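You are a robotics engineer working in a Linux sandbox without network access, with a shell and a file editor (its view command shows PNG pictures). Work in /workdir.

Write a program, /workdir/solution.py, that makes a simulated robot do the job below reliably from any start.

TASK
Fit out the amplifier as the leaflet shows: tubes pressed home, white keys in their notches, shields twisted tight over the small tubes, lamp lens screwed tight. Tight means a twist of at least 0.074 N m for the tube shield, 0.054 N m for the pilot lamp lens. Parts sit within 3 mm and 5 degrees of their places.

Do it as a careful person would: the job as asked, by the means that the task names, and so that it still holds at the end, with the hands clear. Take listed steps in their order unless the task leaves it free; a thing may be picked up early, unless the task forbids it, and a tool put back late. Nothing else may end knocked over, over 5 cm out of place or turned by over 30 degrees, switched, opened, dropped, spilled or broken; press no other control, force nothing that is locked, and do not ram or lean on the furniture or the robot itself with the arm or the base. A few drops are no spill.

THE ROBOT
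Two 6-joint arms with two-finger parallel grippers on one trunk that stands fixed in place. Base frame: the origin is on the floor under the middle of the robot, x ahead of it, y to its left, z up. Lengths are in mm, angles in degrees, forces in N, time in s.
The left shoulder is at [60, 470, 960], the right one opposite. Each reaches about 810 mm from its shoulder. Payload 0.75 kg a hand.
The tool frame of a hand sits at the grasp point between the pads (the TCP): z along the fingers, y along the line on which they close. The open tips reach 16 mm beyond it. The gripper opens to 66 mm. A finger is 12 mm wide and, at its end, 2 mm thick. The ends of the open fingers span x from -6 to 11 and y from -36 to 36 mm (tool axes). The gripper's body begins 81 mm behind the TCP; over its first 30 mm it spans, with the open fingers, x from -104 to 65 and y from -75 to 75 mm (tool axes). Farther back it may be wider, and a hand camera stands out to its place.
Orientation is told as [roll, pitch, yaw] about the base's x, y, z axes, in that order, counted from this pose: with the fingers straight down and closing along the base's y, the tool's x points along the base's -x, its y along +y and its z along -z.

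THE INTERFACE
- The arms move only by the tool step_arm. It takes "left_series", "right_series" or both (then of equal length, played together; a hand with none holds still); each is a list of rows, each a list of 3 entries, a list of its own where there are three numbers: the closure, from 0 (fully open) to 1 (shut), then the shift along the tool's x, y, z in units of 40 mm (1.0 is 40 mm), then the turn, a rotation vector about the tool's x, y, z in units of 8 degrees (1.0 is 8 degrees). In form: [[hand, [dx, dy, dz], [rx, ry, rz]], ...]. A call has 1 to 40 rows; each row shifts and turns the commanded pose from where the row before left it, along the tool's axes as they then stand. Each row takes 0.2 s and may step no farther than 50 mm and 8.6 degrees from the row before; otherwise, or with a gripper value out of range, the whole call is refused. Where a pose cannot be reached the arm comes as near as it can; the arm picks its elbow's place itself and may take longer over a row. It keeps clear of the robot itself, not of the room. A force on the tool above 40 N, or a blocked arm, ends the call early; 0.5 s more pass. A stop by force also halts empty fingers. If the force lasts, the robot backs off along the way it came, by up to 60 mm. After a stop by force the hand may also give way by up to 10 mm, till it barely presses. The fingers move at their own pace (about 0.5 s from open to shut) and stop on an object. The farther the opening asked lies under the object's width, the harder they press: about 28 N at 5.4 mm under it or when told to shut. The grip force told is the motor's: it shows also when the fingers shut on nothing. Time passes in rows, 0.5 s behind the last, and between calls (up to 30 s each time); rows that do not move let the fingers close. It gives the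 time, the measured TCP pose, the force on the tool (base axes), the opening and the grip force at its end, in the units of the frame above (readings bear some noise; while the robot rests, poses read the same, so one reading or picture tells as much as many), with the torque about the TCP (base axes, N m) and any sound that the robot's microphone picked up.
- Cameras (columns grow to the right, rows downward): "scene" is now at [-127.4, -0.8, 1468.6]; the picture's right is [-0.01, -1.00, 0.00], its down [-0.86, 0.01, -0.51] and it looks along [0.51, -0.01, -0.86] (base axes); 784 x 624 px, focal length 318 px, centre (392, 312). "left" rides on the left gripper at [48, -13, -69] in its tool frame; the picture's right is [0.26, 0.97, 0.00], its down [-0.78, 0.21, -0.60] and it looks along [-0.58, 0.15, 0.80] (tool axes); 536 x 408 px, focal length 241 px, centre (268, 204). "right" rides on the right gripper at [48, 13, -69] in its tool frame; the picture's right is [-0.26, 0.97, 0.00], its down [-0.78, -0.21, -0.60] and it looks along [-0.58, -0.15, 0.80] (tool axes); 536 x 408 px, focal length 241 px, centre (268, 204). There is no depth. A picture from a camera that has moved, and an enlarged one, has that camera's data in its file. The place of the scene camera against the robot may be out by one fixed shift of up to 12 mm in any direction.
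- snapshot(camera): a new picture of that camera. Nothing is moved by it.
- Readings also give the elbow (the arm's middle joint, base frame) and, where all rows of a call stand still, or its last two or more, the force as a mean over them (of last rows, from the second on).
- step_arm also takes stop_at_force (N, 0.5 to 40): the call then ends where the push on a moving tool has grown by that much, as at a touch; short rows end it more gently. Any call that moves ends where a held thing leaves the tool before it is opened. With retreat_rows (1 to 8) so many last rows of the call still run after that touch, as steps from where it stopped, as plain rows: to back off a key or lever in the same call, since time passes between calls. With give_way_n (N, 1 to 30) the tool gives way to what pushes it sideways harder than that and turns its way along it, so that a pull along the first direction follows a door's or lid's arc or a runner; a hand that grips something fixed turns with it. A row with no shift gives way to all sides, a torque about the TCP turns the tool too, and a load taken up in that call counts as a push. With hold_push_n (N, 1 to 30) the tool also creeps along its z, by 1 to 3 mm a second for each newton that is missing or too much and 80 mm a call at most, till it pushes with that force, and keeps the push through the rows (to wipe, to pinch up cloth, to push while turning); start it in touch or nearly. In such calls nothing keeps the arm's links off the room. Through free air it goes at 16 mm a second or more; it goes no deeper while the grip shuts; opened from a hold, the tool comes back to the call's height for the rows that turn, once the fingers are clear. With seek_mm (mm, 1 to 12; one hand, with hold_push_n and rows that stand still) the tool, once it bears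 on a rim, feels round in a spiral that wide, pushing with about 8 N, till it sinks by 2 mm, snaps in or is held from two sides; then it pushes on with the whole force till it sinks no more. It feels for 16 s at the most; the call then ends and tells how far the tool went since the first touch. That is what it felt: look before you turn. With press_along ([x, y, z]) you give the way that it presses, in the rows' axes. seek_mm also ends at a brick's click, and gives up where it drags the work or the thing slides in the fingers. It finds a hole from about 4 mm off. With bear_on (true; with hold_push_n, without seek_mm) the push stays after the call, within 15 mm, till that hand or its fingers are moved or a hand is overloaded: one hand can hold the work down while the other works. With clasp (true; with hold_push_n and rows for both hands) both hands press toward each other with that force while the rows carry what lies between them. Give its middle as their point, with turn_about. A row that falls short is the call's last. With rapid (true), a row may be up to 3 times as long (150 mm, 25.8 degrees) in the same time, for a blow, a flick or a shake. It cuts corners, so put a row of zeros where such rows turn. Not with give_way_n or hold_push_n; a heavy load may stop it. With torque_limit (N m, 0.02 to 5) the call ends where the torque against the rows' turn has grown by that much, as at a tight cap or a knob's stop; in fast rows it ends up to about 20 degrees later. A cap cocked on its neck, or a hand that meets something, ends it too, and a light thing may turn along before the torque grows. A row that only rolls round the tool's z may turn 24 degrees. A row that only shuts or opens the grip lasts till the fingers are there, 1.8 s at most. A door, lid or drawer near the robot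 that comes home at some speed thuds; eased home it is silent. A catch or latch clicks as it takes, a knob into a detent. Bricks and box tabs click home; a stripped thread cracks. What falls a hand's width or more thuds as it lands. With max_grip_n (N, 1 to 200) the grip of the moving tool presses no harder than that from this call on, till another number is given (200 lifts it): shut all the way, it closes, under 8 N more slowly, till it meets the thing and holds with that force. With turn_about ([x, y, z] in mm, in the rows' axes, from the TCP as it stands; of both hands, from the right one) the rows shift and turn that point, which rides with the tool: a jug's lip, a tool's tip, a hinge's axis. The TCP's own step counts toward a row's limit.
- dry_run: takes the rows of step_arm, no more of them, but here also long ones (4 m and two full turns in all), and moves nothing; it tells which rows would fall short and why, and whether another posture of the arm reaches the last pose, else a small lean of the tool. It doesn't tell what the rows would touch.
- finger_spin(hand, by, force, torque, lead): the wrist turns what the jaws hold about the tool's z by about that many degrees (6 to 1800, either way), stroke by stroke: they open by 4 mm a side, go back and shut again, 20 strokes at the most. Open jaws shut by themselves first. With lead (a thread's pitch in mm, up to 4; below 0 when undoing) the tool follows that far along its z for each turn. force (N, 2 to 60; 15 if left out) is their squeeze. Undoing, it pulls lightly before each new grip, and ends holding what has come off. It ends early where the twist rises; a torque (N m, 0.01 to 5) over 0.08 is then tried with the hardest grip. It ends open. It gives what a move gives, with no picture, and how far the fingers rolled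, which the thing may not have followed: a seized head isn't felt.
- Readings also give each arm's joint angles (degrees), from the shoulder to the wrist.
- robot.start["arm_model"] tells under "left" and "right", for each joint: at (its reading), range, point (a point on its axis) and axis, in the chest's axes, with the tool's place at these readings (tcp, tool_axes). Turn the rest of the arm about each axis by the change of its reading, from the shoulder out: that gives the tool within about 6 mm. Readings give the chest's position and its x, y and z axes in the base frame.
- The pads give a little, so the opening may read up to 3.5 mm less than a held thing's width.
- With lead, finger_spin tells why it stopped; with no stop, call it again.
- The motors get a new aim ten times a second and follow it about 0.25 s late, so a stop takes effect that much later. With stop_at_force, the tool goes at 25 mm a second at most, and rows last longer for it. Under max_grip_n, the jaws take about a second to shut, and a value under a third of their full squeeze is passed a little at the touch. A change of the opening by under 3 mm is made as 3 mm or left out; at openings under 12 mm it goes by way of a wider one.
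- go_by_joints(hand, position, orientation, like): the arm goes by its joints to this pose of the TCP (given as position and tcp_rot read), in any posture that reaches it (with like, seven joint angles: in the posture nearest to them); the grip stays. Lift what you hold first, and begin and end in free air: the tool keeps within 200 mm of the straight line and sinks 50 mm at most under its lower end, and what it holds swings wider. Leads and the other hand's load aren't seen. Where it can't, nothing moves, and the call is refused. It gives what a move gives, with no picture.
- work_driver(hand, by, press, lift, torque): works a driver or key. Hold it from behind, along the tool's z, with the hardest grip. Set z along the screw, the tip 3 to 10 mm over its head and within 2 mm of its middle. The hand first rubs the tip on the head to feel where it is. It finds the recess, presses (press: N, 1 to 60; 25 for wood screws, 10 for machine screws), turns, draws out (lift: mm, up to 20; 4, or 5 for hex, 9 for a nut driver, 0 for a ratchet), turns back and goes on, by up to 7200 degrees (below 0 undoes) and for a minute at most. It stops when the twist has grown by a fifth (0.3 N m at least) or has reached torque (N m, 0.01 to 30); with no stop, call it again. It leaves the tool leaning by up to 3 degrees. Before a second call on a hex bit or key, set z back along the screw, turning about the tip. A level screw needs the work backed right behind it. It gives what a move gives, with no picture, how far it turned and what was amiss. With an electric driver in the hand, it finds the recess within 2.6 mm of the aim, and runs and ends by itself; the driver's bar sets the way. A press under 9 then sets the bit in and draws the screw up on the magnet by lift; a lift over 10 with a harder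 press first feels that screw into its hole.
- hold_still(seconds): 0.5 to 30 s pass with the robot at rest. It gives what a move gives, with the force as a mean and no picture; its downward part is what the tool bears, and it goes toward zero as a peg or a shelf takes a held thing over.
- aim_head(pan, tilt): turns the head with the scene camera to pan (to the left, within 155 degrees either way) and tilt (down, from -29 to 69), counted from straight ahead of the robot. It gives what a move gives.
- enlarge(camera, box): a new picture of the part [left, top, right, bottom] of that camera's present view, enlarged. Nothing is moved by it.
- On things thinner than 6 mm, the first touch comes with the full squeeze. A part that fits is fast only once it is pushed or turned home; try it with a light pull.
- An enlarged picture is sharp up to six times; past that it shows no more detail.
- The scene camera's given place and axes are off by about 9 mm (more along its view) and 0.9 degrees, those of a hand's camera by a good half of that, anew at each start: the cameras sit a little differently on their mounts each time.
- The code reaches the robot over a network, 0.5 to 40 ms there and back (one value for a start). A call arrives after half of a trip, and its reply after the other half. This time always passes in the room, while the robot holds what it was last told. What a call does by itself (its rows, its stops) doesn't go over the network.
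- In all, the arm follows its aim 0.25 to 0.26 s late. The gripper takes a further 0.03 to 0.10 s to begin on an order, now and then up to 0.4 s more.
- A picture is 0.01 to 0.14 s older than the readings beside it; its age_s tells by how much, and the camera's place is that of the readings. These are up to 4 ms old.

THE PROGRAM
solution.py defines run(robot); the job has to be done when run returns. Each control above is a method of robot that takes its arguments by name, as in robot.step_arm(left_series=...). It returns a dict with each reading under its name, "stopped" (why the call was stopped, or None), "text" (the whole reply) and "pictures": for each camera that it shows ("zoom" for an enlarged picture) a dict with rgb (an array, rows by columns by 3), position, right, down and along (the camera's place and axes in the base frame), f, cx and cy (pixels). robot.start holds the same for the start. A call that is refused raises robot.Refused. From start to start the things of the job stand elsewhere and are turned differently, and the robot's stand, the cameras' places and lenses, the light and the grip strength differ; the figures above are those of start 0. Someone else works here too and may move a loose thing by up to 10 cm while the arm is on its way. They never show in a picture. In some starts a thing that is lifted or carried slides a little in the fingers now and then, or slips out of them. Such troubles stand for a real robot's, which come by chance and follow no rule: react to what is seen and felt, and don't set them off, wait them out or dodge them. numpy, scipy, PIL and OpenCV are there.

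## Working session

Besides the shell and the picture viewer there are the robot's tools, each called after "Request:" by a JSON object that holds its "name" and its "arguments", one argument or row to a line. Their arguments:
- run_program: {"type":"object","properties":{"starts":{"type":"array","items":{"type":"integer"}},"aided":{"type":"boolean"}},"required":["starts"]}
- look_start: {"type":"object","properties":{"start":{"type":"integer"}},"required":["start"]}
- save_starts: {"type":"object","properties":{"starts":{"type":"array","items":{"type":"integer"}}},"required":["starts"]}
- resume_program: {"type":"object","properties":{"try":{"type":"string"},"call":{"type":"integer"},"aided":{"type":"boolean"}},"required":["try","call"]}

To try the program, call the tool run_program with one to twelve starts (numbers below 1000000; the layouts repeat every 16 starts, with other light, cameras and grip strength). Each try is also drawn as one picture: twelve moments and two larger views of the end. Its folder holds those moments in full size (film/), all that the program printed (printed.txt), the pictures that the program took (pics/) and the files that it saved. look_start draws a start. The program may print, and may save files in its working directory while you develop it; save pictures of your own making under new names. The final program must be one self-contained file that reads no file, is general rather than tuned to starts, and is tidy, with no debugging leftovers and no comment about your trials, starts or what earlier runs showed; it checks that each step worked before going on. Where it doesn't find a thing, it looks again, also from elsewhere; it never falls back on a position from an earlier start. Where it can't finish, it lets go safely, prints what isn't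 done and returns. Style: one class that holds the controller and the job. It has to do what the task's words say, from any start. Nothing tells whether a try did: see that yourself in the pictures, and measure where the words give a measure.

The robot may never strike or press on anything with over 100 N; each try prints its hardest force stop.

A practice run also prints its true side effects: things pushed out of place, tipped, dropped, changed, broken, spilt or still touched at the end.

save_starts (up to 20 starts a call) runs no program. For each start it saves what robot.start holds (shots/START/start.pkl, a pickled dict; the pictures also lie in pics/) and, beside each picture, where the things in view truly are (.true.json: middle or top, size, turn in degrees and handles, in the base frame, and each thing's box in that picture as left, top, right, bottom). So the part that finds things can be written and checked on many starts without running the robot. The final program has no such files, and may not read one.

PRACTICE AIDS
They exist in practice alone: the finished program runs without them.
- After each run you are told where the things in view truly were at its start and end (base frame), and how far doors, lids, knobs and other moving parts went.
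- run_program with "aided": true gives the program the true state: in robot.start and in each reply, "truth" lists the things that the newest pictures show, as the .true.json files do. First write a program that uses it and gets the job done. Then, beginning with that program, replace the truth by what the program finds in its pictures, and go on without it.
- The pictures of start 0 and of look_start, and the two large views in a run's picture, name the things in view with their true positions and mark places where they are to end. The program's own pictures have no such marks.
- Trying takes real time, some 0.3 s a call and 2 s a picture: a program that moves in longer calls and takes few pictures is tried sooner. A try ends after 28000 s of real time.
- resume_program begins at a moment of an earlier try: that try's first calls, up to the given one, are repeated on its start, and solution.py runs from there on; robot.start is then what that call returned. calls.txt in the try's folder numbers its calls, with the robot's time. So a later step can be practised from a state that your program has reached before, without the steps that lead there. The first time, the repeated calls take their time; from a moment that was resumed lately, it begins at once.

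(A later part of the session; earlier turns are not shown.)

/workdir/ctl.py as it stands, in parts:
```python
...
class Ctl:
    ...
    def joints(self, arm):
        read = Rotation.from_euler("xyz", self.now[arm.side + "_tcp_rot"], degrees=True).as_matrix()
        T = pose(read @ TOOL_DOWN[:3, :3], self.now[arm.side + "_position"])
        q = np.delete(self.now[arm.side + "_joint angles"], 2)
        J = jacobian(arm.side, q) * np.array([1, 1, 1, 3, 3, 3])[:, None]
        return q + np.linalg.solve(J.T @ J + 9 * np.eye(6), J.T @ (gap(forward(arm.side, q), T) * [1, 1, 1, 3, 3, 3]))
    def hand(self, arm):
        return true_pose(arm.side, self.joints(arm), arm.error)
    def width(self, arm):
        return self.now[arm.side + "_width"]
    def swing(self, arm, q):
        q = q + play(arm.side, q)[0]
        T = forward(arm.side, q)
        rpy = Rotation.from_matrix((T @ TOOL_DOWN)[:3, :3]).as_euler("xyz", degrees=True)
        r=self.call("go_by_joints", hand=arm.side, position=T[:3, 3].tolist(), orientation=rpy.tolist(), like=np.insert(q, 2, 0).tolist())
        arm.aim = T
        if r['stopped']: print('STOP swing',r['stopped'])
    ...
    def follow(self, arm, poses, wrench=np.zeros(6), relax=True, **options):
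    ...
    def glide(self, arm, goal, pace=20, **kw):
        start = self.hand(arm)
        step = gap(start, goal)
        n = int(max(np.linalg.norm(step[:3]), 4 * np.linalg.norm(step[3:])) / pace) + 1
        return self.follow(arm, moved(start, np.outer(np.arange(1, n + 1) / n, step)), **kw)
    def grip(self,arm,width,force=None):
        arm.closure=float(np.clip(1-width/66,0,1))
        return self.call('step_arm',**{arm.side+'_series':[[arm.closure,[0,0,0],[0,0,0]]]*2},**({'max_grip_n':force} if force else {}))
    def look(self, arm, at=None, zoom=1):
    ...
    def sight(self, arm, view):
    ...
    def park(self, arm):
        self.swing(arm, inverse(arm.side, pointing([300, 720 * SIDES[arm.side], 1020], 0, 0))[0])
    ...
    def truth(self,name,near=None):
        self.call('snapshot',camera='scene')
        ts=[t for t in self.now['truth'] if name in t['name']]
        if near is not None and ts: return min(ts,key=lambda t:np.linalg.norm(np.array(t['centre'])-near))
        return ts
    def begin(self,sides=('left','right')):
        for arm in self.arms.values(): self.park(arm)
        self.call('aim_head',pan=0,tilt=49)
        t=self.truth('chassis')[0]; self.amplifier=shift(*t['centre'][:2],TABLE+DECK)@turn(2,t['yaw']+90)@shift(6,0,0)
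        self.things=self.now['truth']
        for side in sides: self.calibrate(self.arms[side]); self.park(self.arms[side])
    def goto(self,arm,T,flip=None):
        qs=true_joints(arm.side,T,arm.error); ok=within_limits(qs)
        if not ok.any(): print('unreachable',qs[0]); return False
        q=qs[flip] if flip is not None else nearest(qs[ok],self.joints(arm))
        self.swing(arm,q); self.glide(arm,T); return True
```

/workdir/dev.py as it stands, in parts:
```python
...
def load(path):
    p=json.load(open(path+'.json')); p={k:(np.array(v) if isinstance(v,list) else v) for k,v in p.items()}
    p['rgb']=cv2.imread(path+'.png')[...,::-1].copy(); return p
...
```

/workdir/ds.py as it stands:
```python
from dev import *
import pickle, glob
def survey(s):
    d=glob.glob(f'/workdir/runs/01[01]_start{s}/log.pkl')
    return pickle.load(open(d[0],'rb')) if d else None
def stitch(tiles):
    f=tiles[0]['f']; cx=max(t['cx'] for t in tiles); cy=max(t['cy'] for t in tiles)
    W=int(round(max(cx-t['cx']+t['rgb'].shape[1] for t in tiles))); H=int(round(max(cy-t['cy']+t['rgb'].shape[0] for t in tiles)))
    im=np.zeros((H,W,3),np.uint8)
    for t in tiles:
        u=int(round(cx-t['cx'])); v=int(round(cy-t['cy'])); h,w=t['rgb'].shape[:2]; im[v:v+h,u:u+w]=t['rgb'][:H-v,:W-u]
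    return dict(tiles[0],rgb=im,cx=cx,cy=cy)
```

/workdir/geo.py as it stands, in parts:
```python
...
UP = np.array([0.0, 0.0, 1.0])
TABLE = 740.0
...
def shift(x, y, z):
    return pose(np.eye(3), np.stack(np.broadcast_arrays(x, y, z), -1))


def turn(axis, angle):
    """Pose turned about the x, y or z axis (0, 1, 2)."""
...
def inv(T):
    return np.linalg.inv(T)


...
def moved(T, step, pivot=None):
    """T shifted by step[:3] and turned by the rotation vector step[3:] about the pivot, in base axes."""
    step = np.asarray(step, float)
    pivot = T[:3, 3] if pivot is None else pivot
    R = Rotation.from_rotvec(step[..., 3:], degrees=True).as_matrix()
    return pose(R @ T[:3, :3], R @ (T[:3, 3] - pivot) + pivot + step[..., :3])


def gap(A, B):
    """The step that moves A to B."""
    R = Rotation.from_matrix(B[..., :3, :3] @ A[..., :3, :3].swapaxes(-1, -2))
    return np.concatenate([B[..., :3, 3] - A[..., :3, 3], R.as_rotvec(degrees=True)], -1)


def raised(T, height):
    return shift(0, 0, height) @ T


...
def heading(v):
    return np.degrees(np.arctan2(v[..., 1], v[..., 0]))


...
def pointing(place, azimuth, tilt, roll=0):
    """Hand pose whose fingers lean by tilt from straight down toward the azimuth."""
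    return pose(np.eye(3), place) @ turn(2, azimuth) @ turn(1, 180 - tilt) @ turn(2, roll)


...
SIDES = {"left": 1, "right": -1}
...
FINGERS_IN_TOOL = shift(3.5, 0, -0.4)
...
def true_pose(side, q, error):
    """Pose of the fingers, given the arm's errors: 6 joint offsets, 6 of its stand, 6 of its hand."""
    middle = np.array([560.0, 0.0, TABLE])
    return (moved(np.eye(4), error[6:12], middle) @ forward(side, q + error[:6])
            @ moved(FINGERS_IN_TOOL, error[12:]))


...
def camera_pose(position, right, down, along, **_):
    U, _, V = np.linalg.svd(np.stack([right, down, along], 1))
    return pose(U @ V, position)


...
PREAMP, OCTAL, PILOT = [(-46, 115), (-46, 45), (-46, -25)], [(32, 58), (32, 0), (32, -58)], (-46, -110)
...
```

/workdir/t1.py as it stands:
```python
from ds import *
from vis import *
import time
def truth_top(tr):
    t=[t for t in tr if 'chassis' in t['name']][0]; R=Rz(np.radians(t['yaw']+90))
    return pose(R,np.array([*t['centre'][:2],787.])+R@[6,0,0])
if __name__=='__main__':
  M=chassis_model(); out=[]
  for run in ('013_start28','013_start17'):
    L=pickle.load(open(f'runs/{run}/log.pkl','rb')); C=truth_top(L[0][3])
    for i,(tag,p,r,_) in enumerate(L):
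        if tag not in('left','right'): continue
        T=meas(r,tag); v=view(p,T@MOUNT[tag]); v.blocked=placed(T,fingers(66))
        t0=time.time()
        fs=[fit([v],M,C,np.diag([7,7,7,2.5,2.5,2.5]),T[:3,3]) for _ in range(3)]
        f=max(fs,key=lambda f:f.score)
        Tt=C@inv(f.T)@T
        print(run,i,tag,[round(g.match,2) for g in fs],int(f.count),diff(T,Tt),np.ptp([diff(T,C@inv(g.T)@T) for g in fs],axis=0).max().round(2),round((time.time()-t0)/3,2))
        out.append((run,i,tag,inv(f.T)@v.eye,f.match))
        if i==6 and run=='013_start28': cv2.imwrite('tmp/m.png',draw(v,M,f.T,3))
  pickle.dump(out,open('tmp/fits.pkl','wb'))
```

View /workdir/runs/015_start28/film.png

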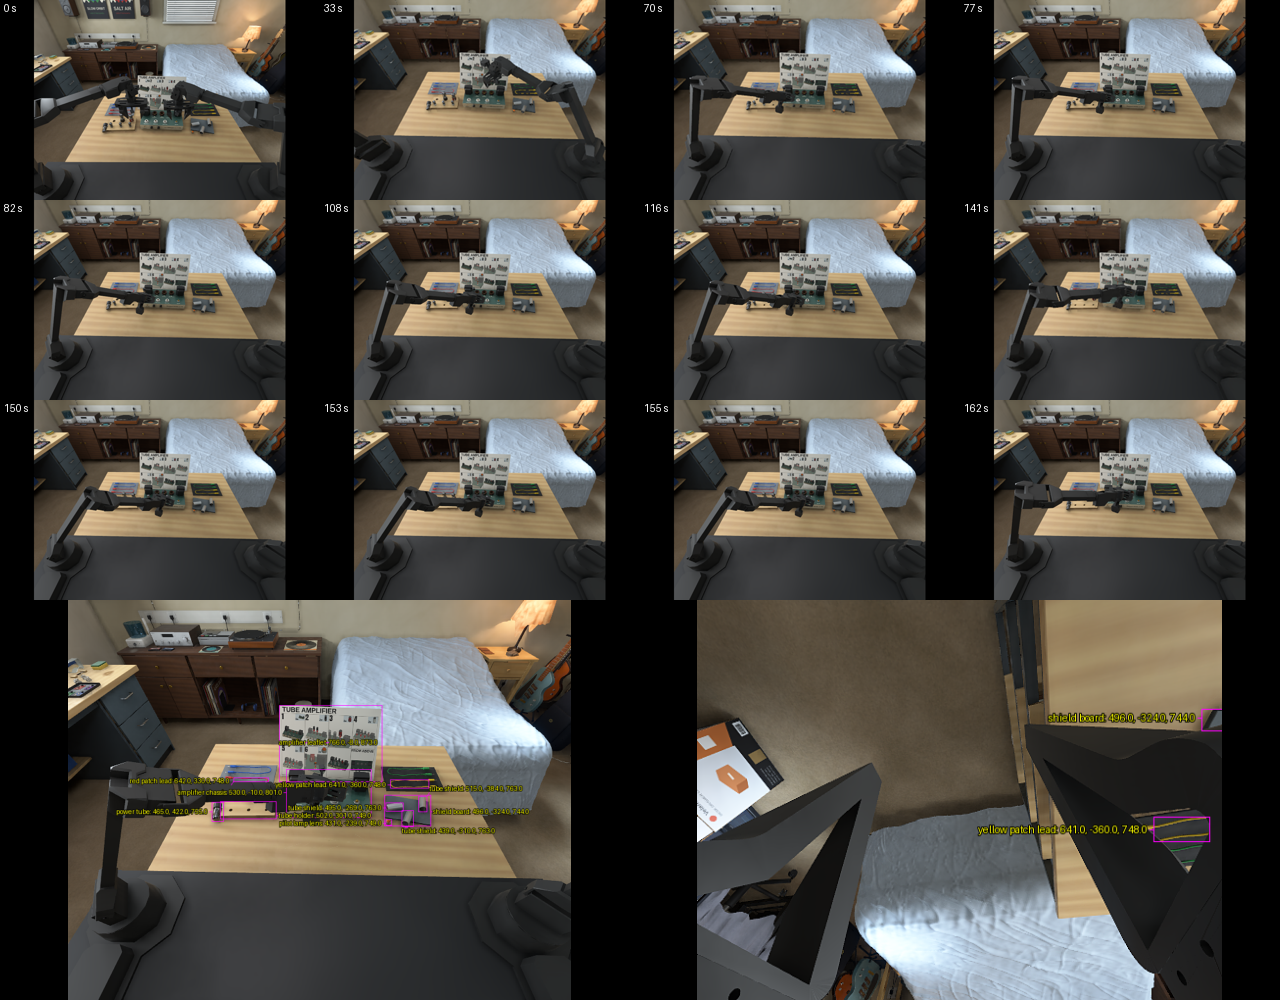

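```bash
cd /workdir && tail -5 runs/015_start28/calls.txt; cat runs/015_start28/printed.txt | head -80; python -c "
import pickle
S,things,amp=pickle.load(open('runs/014_start28/shots.pkl','rb'))
for t in things: print({k:v for k,v in t.items() if k not in('box',)})
"
```

```text
176 158.8 s step_arm
177 160.3 s step_arm
178 162.1 s step_arm
179 162.1 s snapshot
180 162.1 s enlarge
mount [-2.68  1.41  5.83 -0.23  0.05 -0.2 ] 0.7121983816457349
  sight left [-1.04 -2.95  1.96 -1.53 -0.87 -1.63] 0.67 651
  sight left [ 0.66  0.94  0.17  0.31  0.63 -0.08] 0.72 568
  sight left [ 1.05  1.47  0.56 -0.41 -0.41  0.37] 0.72 691
  sight left [ 0.07 -0.4   0.11  0.15  0.05 -0.02] 0.72 552
  sight left [-0.17  0.28  0.32 -0.15  0.05 -0.02] 0.68 727
error [-0.16  0.09 -0.04  1.17 -1.67 -2.04 -3.58  2.94  1.36 -0.    0.14  0.19  0.24 -0.08 -0.01 -0.12 -0.1   0.06]
mount [ 2.29 -3.14  7.6   0.34 -0.48  0.64] 0.6641539640204851
  sight right [ 0.92  2.09 -3.03 -2.94 -1.62 -0.88] 0.65 598
  sight right [-0.14  0.45  0.87  0.56 -0.22  0.42] 0.68 553
  sight right [ 0.17  0.33  0.42 -0.13  0.18  0.15] 0.7 623
  sight right [ 0.16 -0.57  0.79  0.15  0.05  0.07] 0.67 585
  sight right [-0.27  0.01  0.22 -0.01 -0.04 -0.04] 0.67 654
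error [ 0.67  0.33 -0.15 -3.3   0.55  1.49 -0.83  5.39  0.26 -0.2  -0.08  0.26  0.01  0.04  0.13  0.12  0.09  0.04]
picked 19.5 33.0 [ 0.63 -0.35 -0.49  0.01 -0.06  0.03]
  sight left [-0.77  0.06 -0.74 -0.05 -0.02 -0.05] 0.65 588
hover part [ 1.   -0.62 10.45 -0.12  0.1   0.12] F [-0.4 -0.3 -1.1] M [-0.08  0.   -0.08] w 19.1 gf 33.4 | true [ 1.  -1.3 30.8] (-96.0, 0) 
z8 part [ 1.12 -1.17  7.93 -0.19 -0.02 -0.16] F [ 0.2  0.1 -1.8] M [ 0.    0.04 -0.03] w 19.1 gf 32.8 | true [ 1.  -1.3 28.8] (-96.0, 0) 
z5 part [ 1.23 -0.7   6.21 -0.09 -0.17 -0.17] F [ 0.9 -0.2  2.5] M [-0.11 -0.05 -0.12] w 19.1 gf 33.0 | true [ 2.  -1.3 26.8] (-96.0, 0) 
z2 part [ 1.48 -1.01  6.22 -0.21 -0.41  0.05] F [-2.4  2.8  0.8] M [-0.05  0.04 -0.08] w 19.1 gf 32.7 | true [ 2.  -1.3 26.8] (-96.0, 0) 
z0 part [ 2.79 -2.05  6.21 -0.45 -0.55 -0.14] F [-0.3  1.8  3.9] M [-0.11 -0.01 -0.14] w 19.1 gf 33.4 | true [ 3.  -2.3 26.8] (-96.0, 1) 
F4 part [ 0.76 -1.01  6.13 -0.22 -0.2   0.07] F [ 4.3 -3.5  0.3] M [-0.07 -0.04 -0.11] w 19.1 gf 33.3 | true [ 1.  -1.3 26.8] (-96.0, 0) 
F8 part [-1.1   0.48  3.96 -0.12  0.31  0.29] F [ 2.7 -3.1  0.3] M [ 0.11 -0.08  0.09] w 19.1 gf 33.0 | true [-1.  -0.3 24.8] (-96.0, 0) 
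F12 part [ 0.57 -0.1  -0.1  -0.03  0.42  0.27] F [-10.7   9.8  15.1] M [ 0.14  0.13 -0.02] w 19.1 gf 32.7 | true [ 1.  -0.3 20.8] (-95.0, 2) 
F16 part [ 0.23  0.37 -0.91 -0.01  0.11  0.2 ] F [-4.5  6.3 24.6] M [ 0.02 -0.24  0.03] w 19.1 gf 33.3 | true [-0.  -0.3 19.8] (-95.0, 1) heard: snap
F20 part [ 0.29  0.46 -0.89  0.01 -0.04  0.15] F [-5.1  6.3 26.3] M [ 0.1  -0.29  0.12] w 19.1 gf 33.0 | true [-0.  -0.3 19.8] (-95.0, 1) heard: snap
F25 part [ 0.32  0.43 -0.94 -0.04 -0.    0.2 ] F [-5.7  7.3 30. ] M [ 0.1  -0.28  0.02] w 19.1 gf 32.7 | true [-0.  -0.3 19.8] (-95.0, 1) heard: snap
F30 part [ 0.21  0.55 -1.09 -0.08 -0.01  0.23] F [ 0.8  0.6 30.4] M [ 0.12 -0.32  0.1 ] w 19.1 gf 33.0 | true [-0.  -0.3 19.8] (-95.0, 1) heard: snap
 ['stopped', 'text', 't', 'left_position', 'left_tcp_rot', 'left_wrist_force', 'left_wrist_torque', 'left_width', 'left_gripper_force', 'left_joint angles', 'left_elbow', 'right_position', 'right_tcp_rot', 'right_wrist_force', 'right_wrist_torque', 'right_width', 'right_gripper_force', 'right_joint angles', 'right_elbow', 'chest position', 'chest axes', 'head pan, tilt', 'truth', 'pictures', 'arm_model', 'taken', 'left_mean force', 'right_mean force', "left joints allow a turn about the tool's z of", '2.00 times; it has an f, cx and cy of its own', 'heard']
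left part [-33.48   8.73 105.67  -0.34  -0.03   0.09] F [-0.1  0.6 -1.5] M [-0.1  -0.06 -0.11] w 40.1 gf 0.2 | true [-0.  -0.3 19.8] (-95.0, 0) heard: snap
picked 19.5 33.4 [ 0.55 -0.5   0.73 -0.08 -0.13  0.19]
  sight left [ 0.08  0.22  0.14 -0.1  -0.17  0.01] 0.61 538
hover part [ 0.7   0.22 13.28 -0.05 -0.2   0.08] F [-0.3  0.6 -0.9] M [ 0.03 -0.03  0.06] w 19.3 gf 33.4 | true [ 0.4 -0.4 33.8] (-104.0, 1) heard: snap
z8 part [ 0.42  2.47  9.33  0.22  0.13 -0.03] F [-1.7  1.9 -0.4] M [ 0.1  -0.06  0.06] w 19.3 gf 32.6 | true [-0.6  1.6 29.8] (-104.0, 1) heard: snap
z5 part [ 0.22  1.68  6.11 -0.23  0.26  0.15] F [-1.3  2.9  0. ] M [-0.01  0.   -0.03] w 19.3 gf 32.9 | true [-0.6  0.6 26.8] (-104.0, 1) heard: snap
z2 part [ 0.7   0.03  5.72 -0.47 -0.25  0.11] F [-0.4  0.   0.4] M [0.01 0.03 0.01] w 19.3 gf 32.9 | true [ 0.4 -0.4 25.8] (-104.0, 1) heard: snap
z0 part [-0.28  0.54  1.4  -0.09 -0.09 -0.11] F [ 0.3 -1.5 -0.9] M [-0.01 -0.11  0.07] w 19.3 gf 32.7 | true [-0.6 -0.4 21.8] (-104.0, 1) heard: snap
F4 part [-0.01  0.94  0.64 -0.22  0.01  0.12] F [-0.4 -3.   7.2] M [-0.09 -0.04  0.04] w 19.3 gf 32.9 | true [-0.6  0.6 20.8] (-104.0, 1) heard: snap
F8 part [ 0.28  0.92  0.5  -0.07 -0.1  -0.13] F [-0.6 -0.2 12.6] M [ 0.   -0.08  0.08] w 19.3 gf 32.9 | true [-0.6  0.6 20.8] (-104.0, 1) heard: snap
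F12 part [ 0.01  0.91 -0.22 -0.08  0.16  0.05] F [ 6.  -4.  12.2] M [-0.24 -0.13 -0.21] w 19.3 gf 33.4 | true [-0.6 -0.4 19.8] (-104.0, 1) heard: snapheard: snap
F16 part [ 0.59  0.7  -0.39 -0.3  -0.1   0.08] F [-0.1 -3.1 18.3] M [0.05 0.01 0.11] w 19.3 gf 33.3 | true [-0.6 -0.4 19.8] (-104.0, 0) heard: snapheard: snap
F20 part [ 0.63  1.18 -0.51  0.18 -0.23 -0.22] F [ 5.5 -5.2 20.4] M [-0.1  -0.19 -0.07] w 19.3 gf 33.1 | true [-0.6 -0.4 19.8] (-104.0, 0) heard: snapheard: snap
F25 part [ 0.55  0.8  -0.68 -0.21 -0.05 -0.17] F [ 2.1 -2.9 27.6] M [ 0.07 -0.25  0.03] w 19.3 gf 32.9 | true [-0.6 -0.4 19.8] (-104.0, 0) heard: snapheard: snap
F30 part [ 0.58  0.89 -0.64 -0.19 -0.09 -0.18] F [ 4.4 -5.3 30.1] M [-0.1  -0.17 -0.01] w 19.3 gf 33.0 | true [-0.6 -0.4 19.8] (-104.0, 0) heard: snapheard: snap
left part [-34.96  13.63 102.14  -0.17  -0.48  -0.2 ] F [ 1.2 -0.5 -0.1] M [ 0.02 -0.02 -0.04] w 40.3 gf 0.1 | true [-0.6 -0.4 19.8] (-104.0, 0) heard: snapheard: snap
picked 19.5 33.6 [ 0.87 -0.3   0.34 -0.15 -0.12 -0.16]
  sight left [-0.2   0.18  0.06 -0.18 -0.17  0.02] 0.65 481
hover part [ 0.33  0.36 10.24 -0.09  0.12  0.21] F [ 0.7  0.3 -0.2] M [-0.03  0.04 -0.03] w 19.5 gf 32.3 | true [-0.2  0.6 30.8] (-111.0, 0) heard: snapheard: snap
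z8 part [ 0.89  1.58  8.95 -0.12 -0.1  -0.02] F [ 1.2 -3.1 -0.9] M [ 0.02 -0.03  0.08] w 19.5 gf 32.9 | true [-0.2  1.6 29.8] (-111.0, 0) heard: snapheard: snap
z5 part [-0.49  2.19  6.38 -0.03 -0.07 -0.32] F [0.9 0.5 0.9] M [-0.03 -0.05 -0.02] w 19.5 gf 33.3 | true [-1.2  1.6 26.8] (-111.0, 0) heard: snapheard: snap
z2 part [ 0.29  1.63  5.4  -0.2  -0.15  0.05] F [ 1.9 -2.3 -0.1] M [ 0.02 -0.04  0.05] w 19.5 gf 33.3 | true [-0.2  1.6 25.8] (-111.0, 0) heard: snapheard: snap
z0 part [-0.17  0.76  3.3  -0.46  0.   -0.02] F [ 2.5 -0.4 -0.2] M [-0.13 -0.09 -0.02] w 19.5 gf 33.4 | true [-1.2  0.6 23.8] (-111.0, 1) heard: snapheard: snap
F4 part [-1.19  1.82  1.84 -0.15  0.38 -0.03] F [ 4.9 -8.  -1.6] M [-0.18 -0.06 -0.09] w 19.5 gf 33.0 | true [-1.2  1.6 21.8] (-111.0, 3) heard: snapheard: snap
F8 part [-1.36  1.91  0.87 -0.3   0.02 -0.12] F [ 3.8 -9.2  7. ] M [-0.12 -0.1   0.1 ] w 19.5 gf 32.5 | true [-2.2  1.6 20.8] (-111.0, 5) heard: snapheard: snap
F12 part [-0.99  1.43  0.27 -0.22 -0.11 -0.06] F [-4.8  4.  14.3] M [-0.12  0.04 -0.18] w 19.5 gf 32.9 | true [-2.2  0.6 20.8] (-111.0, 5) heard: snapheard: snap
F16 part [ 0.01  0.75 -0.41 -0.09 -0.07 -0.19] F [ 1.2 -1.7 14.6] M [-0.05 -0.15 -0.1 ] w 19.5 gf 33.2 | true [-1.2  0.6 19.8] (-111.0, 1) heard: snapheard: snapheard: snap
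F20 part [-0.21  1.08 -0.35 -0.25  0.12 -0.37] F [ 11.6 -16.9   7.5] M [ 0.02 -0.05 -0.11] w 19.5 gf 33.3 | true [-1.2  0.6 19.8] (-111.0, 1) heard: snapheard: snapheard: snap
F25 part [ 0.05  0.88 -0.31 -0.64 -0.05 -0.16] F [  9.8 -11.9  21.6] M [-0.17  0.01 -0.02] w 19.5 gf 32.8 | true [-1.2  0.6 19.8] (-111.0, 1) heard: snapheard: snapheard: snap
F30 part [-0.02  1.12 -0.35 -0.35  0.12 -0.17] F [ 5.9 -2.5 24.8] M [-0.13 -0.21 -0.22] w 19.5 gf 33.1 | true [-1.2  0.6 19.8] (-111.0, 1) heard: snapheard: snapheard: snap
left part [-38.23  16.28  97.8   -0.63   0.27   0.12] F [ 1.  -2.5 -1.2] M [-0.02  0.04 -0.03] w 40.5 gf 0.0 | true [-0.2 -0.4 19.8] (-111.0, 0) heard: snapheard: snapheard: snap
{'name': 'amplifier chassis', 'centre': [530.0, -10.0, 801.0], 'size': [320.0, 172.0, 123.0], 'yaw': -92.0, 'tilt': 0, 'foot_top_z': [740.0, 863.0]}
{'name': 'power tube', 'centre': [465.0, 422.0, 755.0], 'size': [32.0, 36.0, 88.0], 'yaw': -90.0, 'tilt': 92, 'foot_top_z': [735.0, 775.0]}
{'name': 'power tube', 'centre': [529.0, 303.0, 793.0], 'size': [32.0, 36.0, 88.0], 'yaw': -143.0, 'tilt': 0, 'foot_top_z': [748.0, 837.0]}
{'name': 'rectifier tube', 'centre': [530.0, 231.0, 787.0], 'size': [32.0, 36.0, 76.0], 'yaw': -63.0, 'tilt': 0, 'foot_top_z': [748.0, 825.0]}
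{'name': 'small glass tube', 'centre': [468.0, 370.0, 779.0], 'size': [21.0, 21.0, 54.0], 'yaw': -88.0, 'tilt': 0, 'foot_top_z': [752.0, 806.0]}
{'name': 'small glass tube', 'centre': [470.0, 300.0, 779.0], 'size': [21.0, 21.0, 54.0], 'yaw': -88.0, 'tilt': 0, 'foot_top_z': [752.0, 806.0]}
{'name': 'small glass tube', 'centre': [472.0, 230.0, 779.0], 'size': [21.0, 21.0, 54.0], 'yaw': -88.0, 'tilt': 0, 'foot_top_z': [752.0, 806.0]}
{'name': 'tube shield', 'centre': [439.0, -310.0, 763.0], 'size': [27.0, 27.0, 60.0], 'yaw': 60.0, 'tilt': 90, 'foot_top_z': [749.0, 776.0]}
{'name': 'tube shield', 'centre': [515.0, -384.0, 763.0], 'size': [27.0, 27.0, 60.0], 'yaw': 73.0, 'tilt': 90, 'foot_top_z': [749.0, 776.0]}
{'name': 'tube shield', 'centre': [495.0, -269.0, 763.0], 'size': [27.0, 27.0, 60.0], 'yaw': -170.0, 'tilt': 90, 'foot_top_z': [749.0, 776.0]}
{'name': 'pilot lamp lens', 'centre': [431.0, -239.0, 749.0], 'size': [19.0, 19.0, 18.0], 'yaw': -132.0, 'tilt': 0, 'foot_top_z': [740.0, 758.0]}
```

```bash
cd /workdir && cat > exp.py <<'EOF'
from ctl import *
import pickle, os
class Exp(Ctl):
    def show(s,tag,arm,G,name,ref):
        H=s.hand(arm); P=H@inv(G); d=gap(ref,P); t=s.truth(name,P[:3,3]+P[:3,2]*20); n=s.now; h=arm.side
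        print(tag,'part',d.round(1),'F',np.array(n[h+'_wrist_force']),'M',np.array(n[h+'_wrist_torque']),'w',n[h+'_width'],'gf',n[h+'_gripper_force'],
              '| true',(np.array(t['centre'])-ref[:3,3]).round(1) if t else None,t and (t['yaw'],t['tilt']),t and {k:v for k,v in t.items() if k not in('name','centre','size','yaw','tilt','foot_top_z','box')} or '',s.last_text); s.last_text=''
    last_text=''
    def call(s,name,**kw):
        r=super().call(name,**kw)
        if r.get('heard'): s.last_text+=' heard:'+str(r['heard'])
        return r
    def setup(s,tag):
        f=f'/workdir/tmp/cal{tag}.pkl'
        if os.path.exists(f):
            s.arms,s.amplifier=pickle.load(open(f,'rb'))
            for arm in s.arms.values():
                q=s.joints(arm); arm.closure=0. if s.now[arm.side+'_gripper_force']<2 else 1.
                s.swing(arm,q)
        else:
            s.begin(); pickle.dump((s.arms,s.amplifier),open(f,'wb'))
    def pick(s,arm,P,G,width,force=None,back=50):
        T=P@G; pre=T@shift(0,0,-back)
        s.grip(arm,width)
        s.goto(arm,raised(pre,70)); s.glide(arm,pre); s.look(arm,P[:3,3]+P[:3,2]*25,2); s.glide(arm,T,pace=10); s.glide(arm,T)
        s.grip(arm,0,force); print('picked',s.width(arm),s.now[arm.side+'_gripper_force'],gap(T,s.hand(arm)))
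        return inv(P)@s.hand(arm)
    def leave(s,arm,width):
        s.grip(arm,width); T=s.hand(arm)@shift(0,0,-50); s.glide(arm,T); s.glide(arm,raised(T,70))
    def save(s): pickle.dump((s.shots,s.log,s.amplifier),open('shots.pkl','wb'))
def grasp(g,az,beta,roll=180,deep=6): return pointing([0,0,g],az,beta,roll)@shift(0,0,-deep)
def lie(origin,axis):
    P=shift(*origin)@turn(2,heading(np.array(axis)))@turn(1,90); return P   # +x points down
def brief(r): return ' / '.join(l for l in r['text'].split('\n') if not any(k in l for k in('left_','right_','chest','head pan','joint')))[:900]
EOF
cat > solution.py <<'EOF'
import sys
sys.path.insert(0,'/workdir')
from exp import *
def run(robot):
    c=Exp(robot); c.setup(28); L=c.arms['left']; R=c.arms['right']
    P=lie((500.3,-298.5,763),(-0.2,0.98))
    G=c.pick(R,P,grasp(45,0,50,180,4),45)
    c.glide(R,raised(P@G,20),pace=10); c.glide(R,raised(P@G,150)); c.look(R); c.show('lifted',R,G,'shield',raised(P,150))
    S=shift(350,0,TABLE)@turn(2,55)
    c.goto(R,raised(S@G,150)); c.glide(R,raised(S@G,10)); c.show('hover',R,G,'shield',S); c.look(R)
    for z in (3,0,-2):
        c.glide(R,raised(S@G,z)); c.show(f'z{z}',R,G,'shield',S)
    c.leave(R,45); c.show('left',R,G,'shield',S); c.park(R)
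    t=c.truth('shield',S[:3,3]); P=shift(*t['centre'][:2],TABLE)
    G=c.pick(L,P,grasp(52,0,0,0,0),45)
    c.glide(L,raised(P@G,200)); c.look(L)
    S=c.amplifier@shift(*PREAMP[0],2.1)
    c.goto(L,raised(S@G,100)); c.glide(L,raised(S@G,62)); c.sight(L,c.look(L)); c.glide(L,raised(S@G,62)); c.show('hover',L,G,'shield',S)
    for z in (50,35,20,10,6,3,0):
        c.glide(L,raised(S@G,z),pace=8); c.show(f'z{z}',L,G,'shield',S)
        if gap(S@G,c.hand(L))[2]>z+3: break
    z=gap(S@G,c.hand(L))[2]
    c.follow(L,[raised(S@G,z-1)],wrench=np.array([0,0,-6,0,0,0.]),relax=False); c.show('F6',L,G,'shield',S)
    c.look(L,S[:3,3]+UP*20,2)
    c.save()
EOF
```

```text
(no output)
```

Request:
{"name": "resume_program", "arguments": {
  "try": "015_start28",
  "call": 180,
  "aided": true
}}

```text
start 28: the program crashed; ended at 219 s after 40 calls; force stops 0; side effects: none; picture: runs/016_start28/film.png
truly, at the start (base frame, mm): amplifier chassis middle [530.0, -10.0, 801.0], turned -92.0 degrees; power tube middle [465.0, 422.0, 755.0], turned -90.0 degrees; power tube middle [529.0, 303.0, 793.0], turned -143.0 degrees; rectifier tube middle [530.0, 231.0, 787.0], turned -63.0 degrees; small glass tube middle [468.0, 370.0, 779.0], turned -88.0 degrees; small glass tube middle [470.0, 300.0, 779.0], turned -88.0 degrees; small glass tube middle [472.0, 230.0, 779.0], turned -88.0 degrees; tube shield middle [439.0, -310.0, 763.0], turned 60.0 degrees; tube shield middle [515.0, -384.0, 763.0], turned 73.0 degrees; tube shield middle [495.0, -269.0, 763.0], turned -170.0 degrees; pilot lamp lens middle [431.0, -239.0, 749.0], turned -132.0 degrees; tube holder middle [502.0, 301.0, 749.0], turned -88.0 degrees; shield board middle [496.0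, -324.0, 744.0], turned -102.0 degrees
truly, at the end (base frame, mm): amplifier chassis middle [530.0, -10.0, 801.0], turned -92.0 degrees; power tube middle [465.0, 422.0, 755.0], turned -90.0 degrees; power tube middle [529.0, 303.0, 793.0], turned -143.0 degrees; rectifier tube middle [530.0, 231.0, 787.0], turned -63.0 degrees; small glass tube middle [489.0, -34.0, 824.0], turned -111.0 degrees; small glass tube middle [491.0, 36.0, 824.0], turned -104.0 degrees; small glass tube middle [494.0, 106.0, 824.0], turned -95.0 degrees; tube shield middle [439.0, -310.0, 763.0], turned 60.0 degrees; tube shield middle [515.0, -384.0, 763.0], turned 73.0 degrees; tube shield middle [495.0, -269.0, 763.0], turned -170.0 degrees; pilot lamp lens middle [431.0, -239.0, 749.0], turned -132.0 degrees; shield board middle [496.0, -324.0, 744.0], turned -102.0 degrees; yellow patch lead middle [641.0, -360.0, 748.0]; black cable mat middle [680.0, -385.0, 742.0], turned -90.0 degrees; green patch lead middle [719.0, -360.0, 748.0]; green plug middle [699.0, -466.0, 751.0], turned 0.0 degrees
mount [-7.5  10.76 -0.87 -0.34 -0.3  -0.39] 0.26475156296131225
  sight left [ 8.3   2.17  9.75 -1.84 -0.96 -1.5 ] 0.52 662
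  sight left [-15.27  -6.6   -7.08  -1.57   2.57  -1.49] 0.46 566
  sight left [-6.   -3.29 -0.69 -0.02  0.7  -1.07] 0.44 624
  sight left [-2.83 -4.11  3.07 -0.18 -0.08 -0.72] 0.51 565
  sight left [ 0.39  1.19 -3.99  0.08  0.53  0.18] 0.42 624
error [ 0.44 -0.05  0.37  1.8  -2.89  0.19  0.51 14.45  5.47  0.94  0.51 -1.43 -2.72  4.31 -0.92 -0.62 -0.53 -0.15]
mount [ 2.28 -3.15  7.6   0.31 -0.5   0.62] 0.6569539269735647
  sight right [ 0.05  0.87 -3.99 -2.51 -2.09 -0.78] 0.52 597
  sight right [ 1.14  0.35  1.46  0.37 -0.47  0.04] 0.53 553
  sight right [-0.57  1.35  0.54 -0.23  0.42  0.27] 0.52 621
  sight right [ 0.67  0.09  0.97 -0.11  0.36  0.12] 0.54 587
  sight right [ 0.01  0.24  0.41  0.08  0.01 -0.04] 0.5 655
error [ 0.69  0.34 -0.27 -3.32  0.49  1.44 -1.42  4.62 -0.71 -0.08 -0.27  0.29  0.14  0.1   0.41  0.12  0.05  0.04]
Traceback (most recent call last):
  File "solution.py", line 7, in run
    G=c.pick(R,P,grasp(45,0,50,180,4),45)
  File "/workdir/exp.py", line 25, in pick
    s.goto(arm,raised(pre,70)); s.glide(arm,pre); s.look(arm,P[:3,3]+P[:3,2]*25,2); s.glide(arm,T,pace=10); s.glide(arm,T)
                                                  ~~~~~~^^^^^^^^^^^^^^^^^^^^^^^^^^
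  File "/workdir/ctl.py", line 74, in look
    p=self.robot.start['pictures'][arm.side]; size=np.array(p['rgb'].shape[1::-1]); half=size/zoom/2
      ~~~~~~~~~~~~~~~~~~~~~~~~~~~~^^^^^^^^^^
KeyError: 'right'
```

```bash
cd /workdir && python - <<'EOF'
from ctl import *
import pickle
arms,amp=pickle.load(open('tmp/cal28.pkl','rb'))
D={'left':([-2.68,1.41,5.83,-0.23,0.05,-0.2],[-0.16,0.09,-0.04,1.17,-1.67,-2.04,-3.58,2.94,1.36,-0.,0.14,0.19,0.24,-0.08,-0.01,-0.12,-0.1,0.06]),
'right':([2.29,-3.14,7.6,0.34,-0.48,0.64],[0.67,0.33,-0.15,-3.3,0.55,1.49,-0.83,5.39,0.26,-0.2,-0.08,0.26,0.01,0.04,0.13,0.12,0.09,0.04])}
for side,s in SIDES.items():
    a=arms[side]; m=inv(FINGERS_IN_TOOL) @ camera_pose([48, -13 * s, -69], [0.26 * s, 0.97, 0], [-0.78, 0.21 * s, -0.6], [-0.58, 0.15 * s, 0.8])
    a.mount=inv(moved(np.eye(4),D[side][0]))@m; a.error=np.array(D[side][1]); a.sights=[(q,true_pose(side,q,a.error)) for q,_ in a.sights]
pickle.dump((arms,amp),open('tmp/cal28.pkl','wb'))
EOF
python - <<'EOF'
import re
s=open('/workdir/ctl.py').read()
s=s.replace("p=self.robot.start['pictures'][arm.side]; size","\n            if not hasattr(arm,'p'): arm.p=self.call('snapshot',camera=arm.side)['pictures'][arm.side]\n            p=arm.p; size").replace("else:\n            \n","else:\n")
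open('/workdir/ctl.py','w').write(s)
EOF
sed -n 68,82p ctl.py
```

```text
        arm.closure=float(np.clip(1-width/66,0,1))
        return self.call('step_arm',**{arm.side+'_series':[[arm.closure,[0,0,0],[0,0,0]]]*2},**({'max_grip_n':force} if force else {}))
    def look(self, arm, at=None, zoom=1):
        T = self.hand(arm); eye=T@arm.mount
        if zoom==1: picture = self.call("snapshot", camera=arm.side)["pictures"][arm.side]
        else:
            if not hasattr(arm,'p'): arm.p=self.call('snapshot',camera=arm.side)['pictures'][arm.side]
            p=arm.p; size=np.array(p['rgb'].shape[1::-1]); half=size/zoom/2
            uv=np.clip(pixels(Bag(eye=eye,f=p['f'],centre=np.array([p['cx'],p['cy']])),np.asarray(at,float)),half,size-half)
            picture = self.call("enlarge", camera=arm.side, box=np.r_[np.maximum(uv-half,0),np.minimum(uv+half,size)].tolist())["pictures"]['zoom']
        self.shots.append(dict(pic=picture,side=arm.side,eye=eye,T=T,q=self.joints(arm),width=self.width(arm),truth=self.now.get('truth')))
        return make_view(picture, eye, placed(T, finger_solids(self.width(arm))))
    def sight(self, arm, view):
        q = self.joints(arm); T = true_pose(arm.side, q, arm.error)
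        J = np.array([gap(T, true_pose(arm.side, q, arm.error + 0.01 * e)) for e in arm.doubt.T]).T / 0.01
```

Request:
{"name": "resume_program", "arguments": {
  "try": "015_start28",
  "call": 180,
  "aided": true
}}

```text
start 28: the program crashed; ended at 179 s after 16 calls; force stops 1, the hardest at 46 N; side effects: none; picture: runs/017_start28/film.png
truly, at the start (base frame, mm): amplifier chassis middle [530.0, -10.0, 801.0], turned -92.0 degrees; power tube middle [465.0, 422.0, 755.0], turned -90.0 degrees; power tube middle [529.0, 303.0, 793.0], turned -143.0 degrees; rectifier tube middle [530.0, 231.0, 787.0], turned -63.0 degrees; small glass tube middle [468.0, 370.0, 779.0], turned -88.0 degrees; small glass tube middle [470.0, 300.0, 779.0], turned -88.0 degrees; small glass tube middle [472.0, 230.0, 779.0], turned -88.0 degrees; tube shield middle [439.0, -310.0, 763.0], turned 60.0 degrees; tube shield middle [515.0, -384.0, 763.0], turned 73.0 degrees; tube shield middle [495.0, -269.0, 763.0], turned -170.0 degrees; pilot lamp lens middle [431.0, -239.0, 749.0], turned -132.0 degrees; tube holder middle [502.0, 301.0, 749.0], turned -88.0 degrees; shield board middle [496.0, -324.0, 744.0], turned -102.0 degrees
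truly, at the end (base frame, mm): amplifier chassis middle [530.0, -10.0, 801.0], turned -92.0 degrees; power tube middle [465.0, 422.0, 755.0], turned -90.0 degrees; small glass tube middle [489.0, -34.0, 824.0], turned -111.0 degrees; tube shield middle [439.0, -310.0, 763.0], turned 60.0 degrees; tube shield middle [515.0, -384.0, 763.0], turned 73.0 degrees; tube shield middle [495.0, -269.0, 763.0], turned -170.0 degrees; pilot lamp lens middle [431.0, -239.0, 749.0], turned -132.0 degrees; shield board middle [496.0, -324.0, 744.0], turned -102.0 degrees; yellow patch lead middle [641.0, -360.0, 748.0]; amplifier leaflet middle [766.0, -8.0, 873.0], turned -94.0 degrees; black cable mat middle [680.0, -385.0, 742.0], turned -90.0 degrees; tube holder middle [502.0, 301.0, 749.0], turned -88.0 degrees; green patch lead middle [719.0, -360.0, 748.0]; yellow plug middle [621.0, -466.0, 751.0], turned 0.0 degrees; yellow plug middle [661.0, -466.0, 751.0], turned 0.0 degrees; green plug middle [699.0, -466.0, 751.0], turned 0.0 degrees
STOP stopped in row 8 (right hand): the force on the tool passed its limit at 46 N (the readings are from after the stop); the commanded pose is now the measured one
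picked 0.0 25.6 [ 0.1  35.22 33.33  2.99 -5.06  1.42]
lifted part [-11.2  26.   29.1   2.5  -4.7   1.2] F [ 1.  -0.5 -0.4] M [0.07 0.07 0.02] w 0.0 gf 26.1 | true [  -5.3   29.5 -150. ] (-170.0, 90)  
Traceback (most recent call last):
  File "solution.py", line 10, in run
    c.goto(R,raised(S@G,150)); c.glide(R,raised(S@G,10)); c.show('hover',R,G,'shield',S); c.look(R)
    ~~~~~~^^^^^^^^^^^^^^^^^^^
  File "/workdir/ctl.py", line 132, in goto
    self.swing(arm,q); self.glide(arm,T); return True
    ~~~~~~~~~~^^^^^^^
  File "/workdir/ctl.py", line 35, in swing
    r=self.call("go_by_joints", hand=arm.side, position=T[:3, 3].tolist(), orientation=rpy.tolist(), like=np.insert(q, 2, 0).tolist())
  File "/workdir/exp.py", line 10, in call
    r=super().call(name,**kw)
  File "/workdir/ctl.py", line 18, in call
    reply = getattr(self.robot, name)(**arguments)
Refused: it found no way there; nothing moved
```

```bash
cd /workdir && cat dev.py; python - <<'EOF'
from ds import *
d=survey(17); print(type(d), len(d)); 
for x in d: print(type(x), (list(x.keys()) if isinstance(x,dict) else len(x)))
EOF
cat t4.py | head -40
```

```text
import json, cv2, numpy as np
from kin import *
np.set_printoptions(precision=2,suppress=True,linewidth=200)
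def load(path):
    p=json.load(open(path+'.json')); p={k:(np.array(v) if isinstance(v,list) else v) for k,v in p.items()}
    p['rgb']=cv2.imread(path+'.png')[...,::-1].copy(); return p
def ray(p,u,v):
    d=p['along']+p['right']*(u-p['cx'])/p['f']+p['down']*(v-p['cy'])/p['f']; return d/np.linalg.norm(d)
def onplane(p,u,v,z):
    d=ray(p,u,v); return p['position']+d*(z-p['position'][2])/d[2]
<class 'list'> 14
<class 'tuple'> 4
<class 'tuple'> 4
<class 'tuple'> 4
<class 'tuple'> 4
<class 'tuple'> 4
<class 'tuple'> 4
<class 'tuple'> 4
<class 'tuple'> 4
<class 'tuple'> 4
<class 'tuple'> 4
<class 'tuple'> 4
<class 'tuple'> 4
<class 'tuple'> 4
<class 'tuple'> 4
from ds import *
from vis import *
from mot import *
from t1 import truth_top
dim,eyes=pickle.load(open('tmp/dim3.pkl','rb')); Ls={r:pickle.load(open(f'runs/{r}/log.pkl','rb')) for r in('013_start28','013_start17')}
D={}
for (run,i,h),e in eyes:
    L=Ls[run]; C=truth_top(L[0][3])@shift(-.45,0,8); r=L[i][2]; T=meas(r,h); q=ik(h,T,joints(r,h))
    D.setdefault((run,h),[]).append((q,T,diff(T,C@e@inv(MOUNT[h])),i))
pickle.dump(D,open('tmp/armerr.pkl','wb'))
def design(h,q,T,what):
    J=jac(h,q); R=T[:3,:3]; Z=np.zeros((3,3)); cols=[]; sd=[]
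    sk=lambda p:np.array([[0,-p[2],p[1]],[p[2],0,-p[0]],[-p[1],p[0],0]])
    if 'j' in what: cols.append(J); sd+=[2]*6
    if 'm' in what: cols.append(np.block([[R,Z],[Z,R]])); sd+=[4]*3+[2]*3
    if 'b' in what: cols.append(np.block([[np.eye(3),-sk(T[:3,3]-[530,0,795])*np.pi/180],[Z,np.eye(3)]])); sd+=[2,2,2,.3,.3,.5]
    if 'g' in what: cols.append(J*(-J[2]/5)); sd+=[1]*6
    return np.hstack(cols),np.array(sd,float)
if __name__=='__main__':
  W=np.array([1,1,1,5,5,5.])
  for what in('j','m','mb','jm','jmb','jmbg'):
    for (run,h),rows_ in D.items():
        A=[design(h,q,T,what)[0]*W[:,None] for q,T,e,i in rows_]; sd=design(h,*rows_[0][:2],what)[1]; y=[e*W for q,T,e,i in rows_]
        sol=lambda ks:np.linalg.solve(sum(A[k].T@A[k] for k in ks)+np.diag(1/sd**2),sum(A[k].T@y[k] for k in ks))
        n=len(A); x=sol(range(n)); loo=np.array([(y[k]-A[k]@sol([j for j in range(n) if j!=k]))/W for k in range(n)])
        print(what,run[4:],h,'loo rms',np.sqrt((loo**2).mean(0)),'x',x[:12] if what in('jm',) else '')
```

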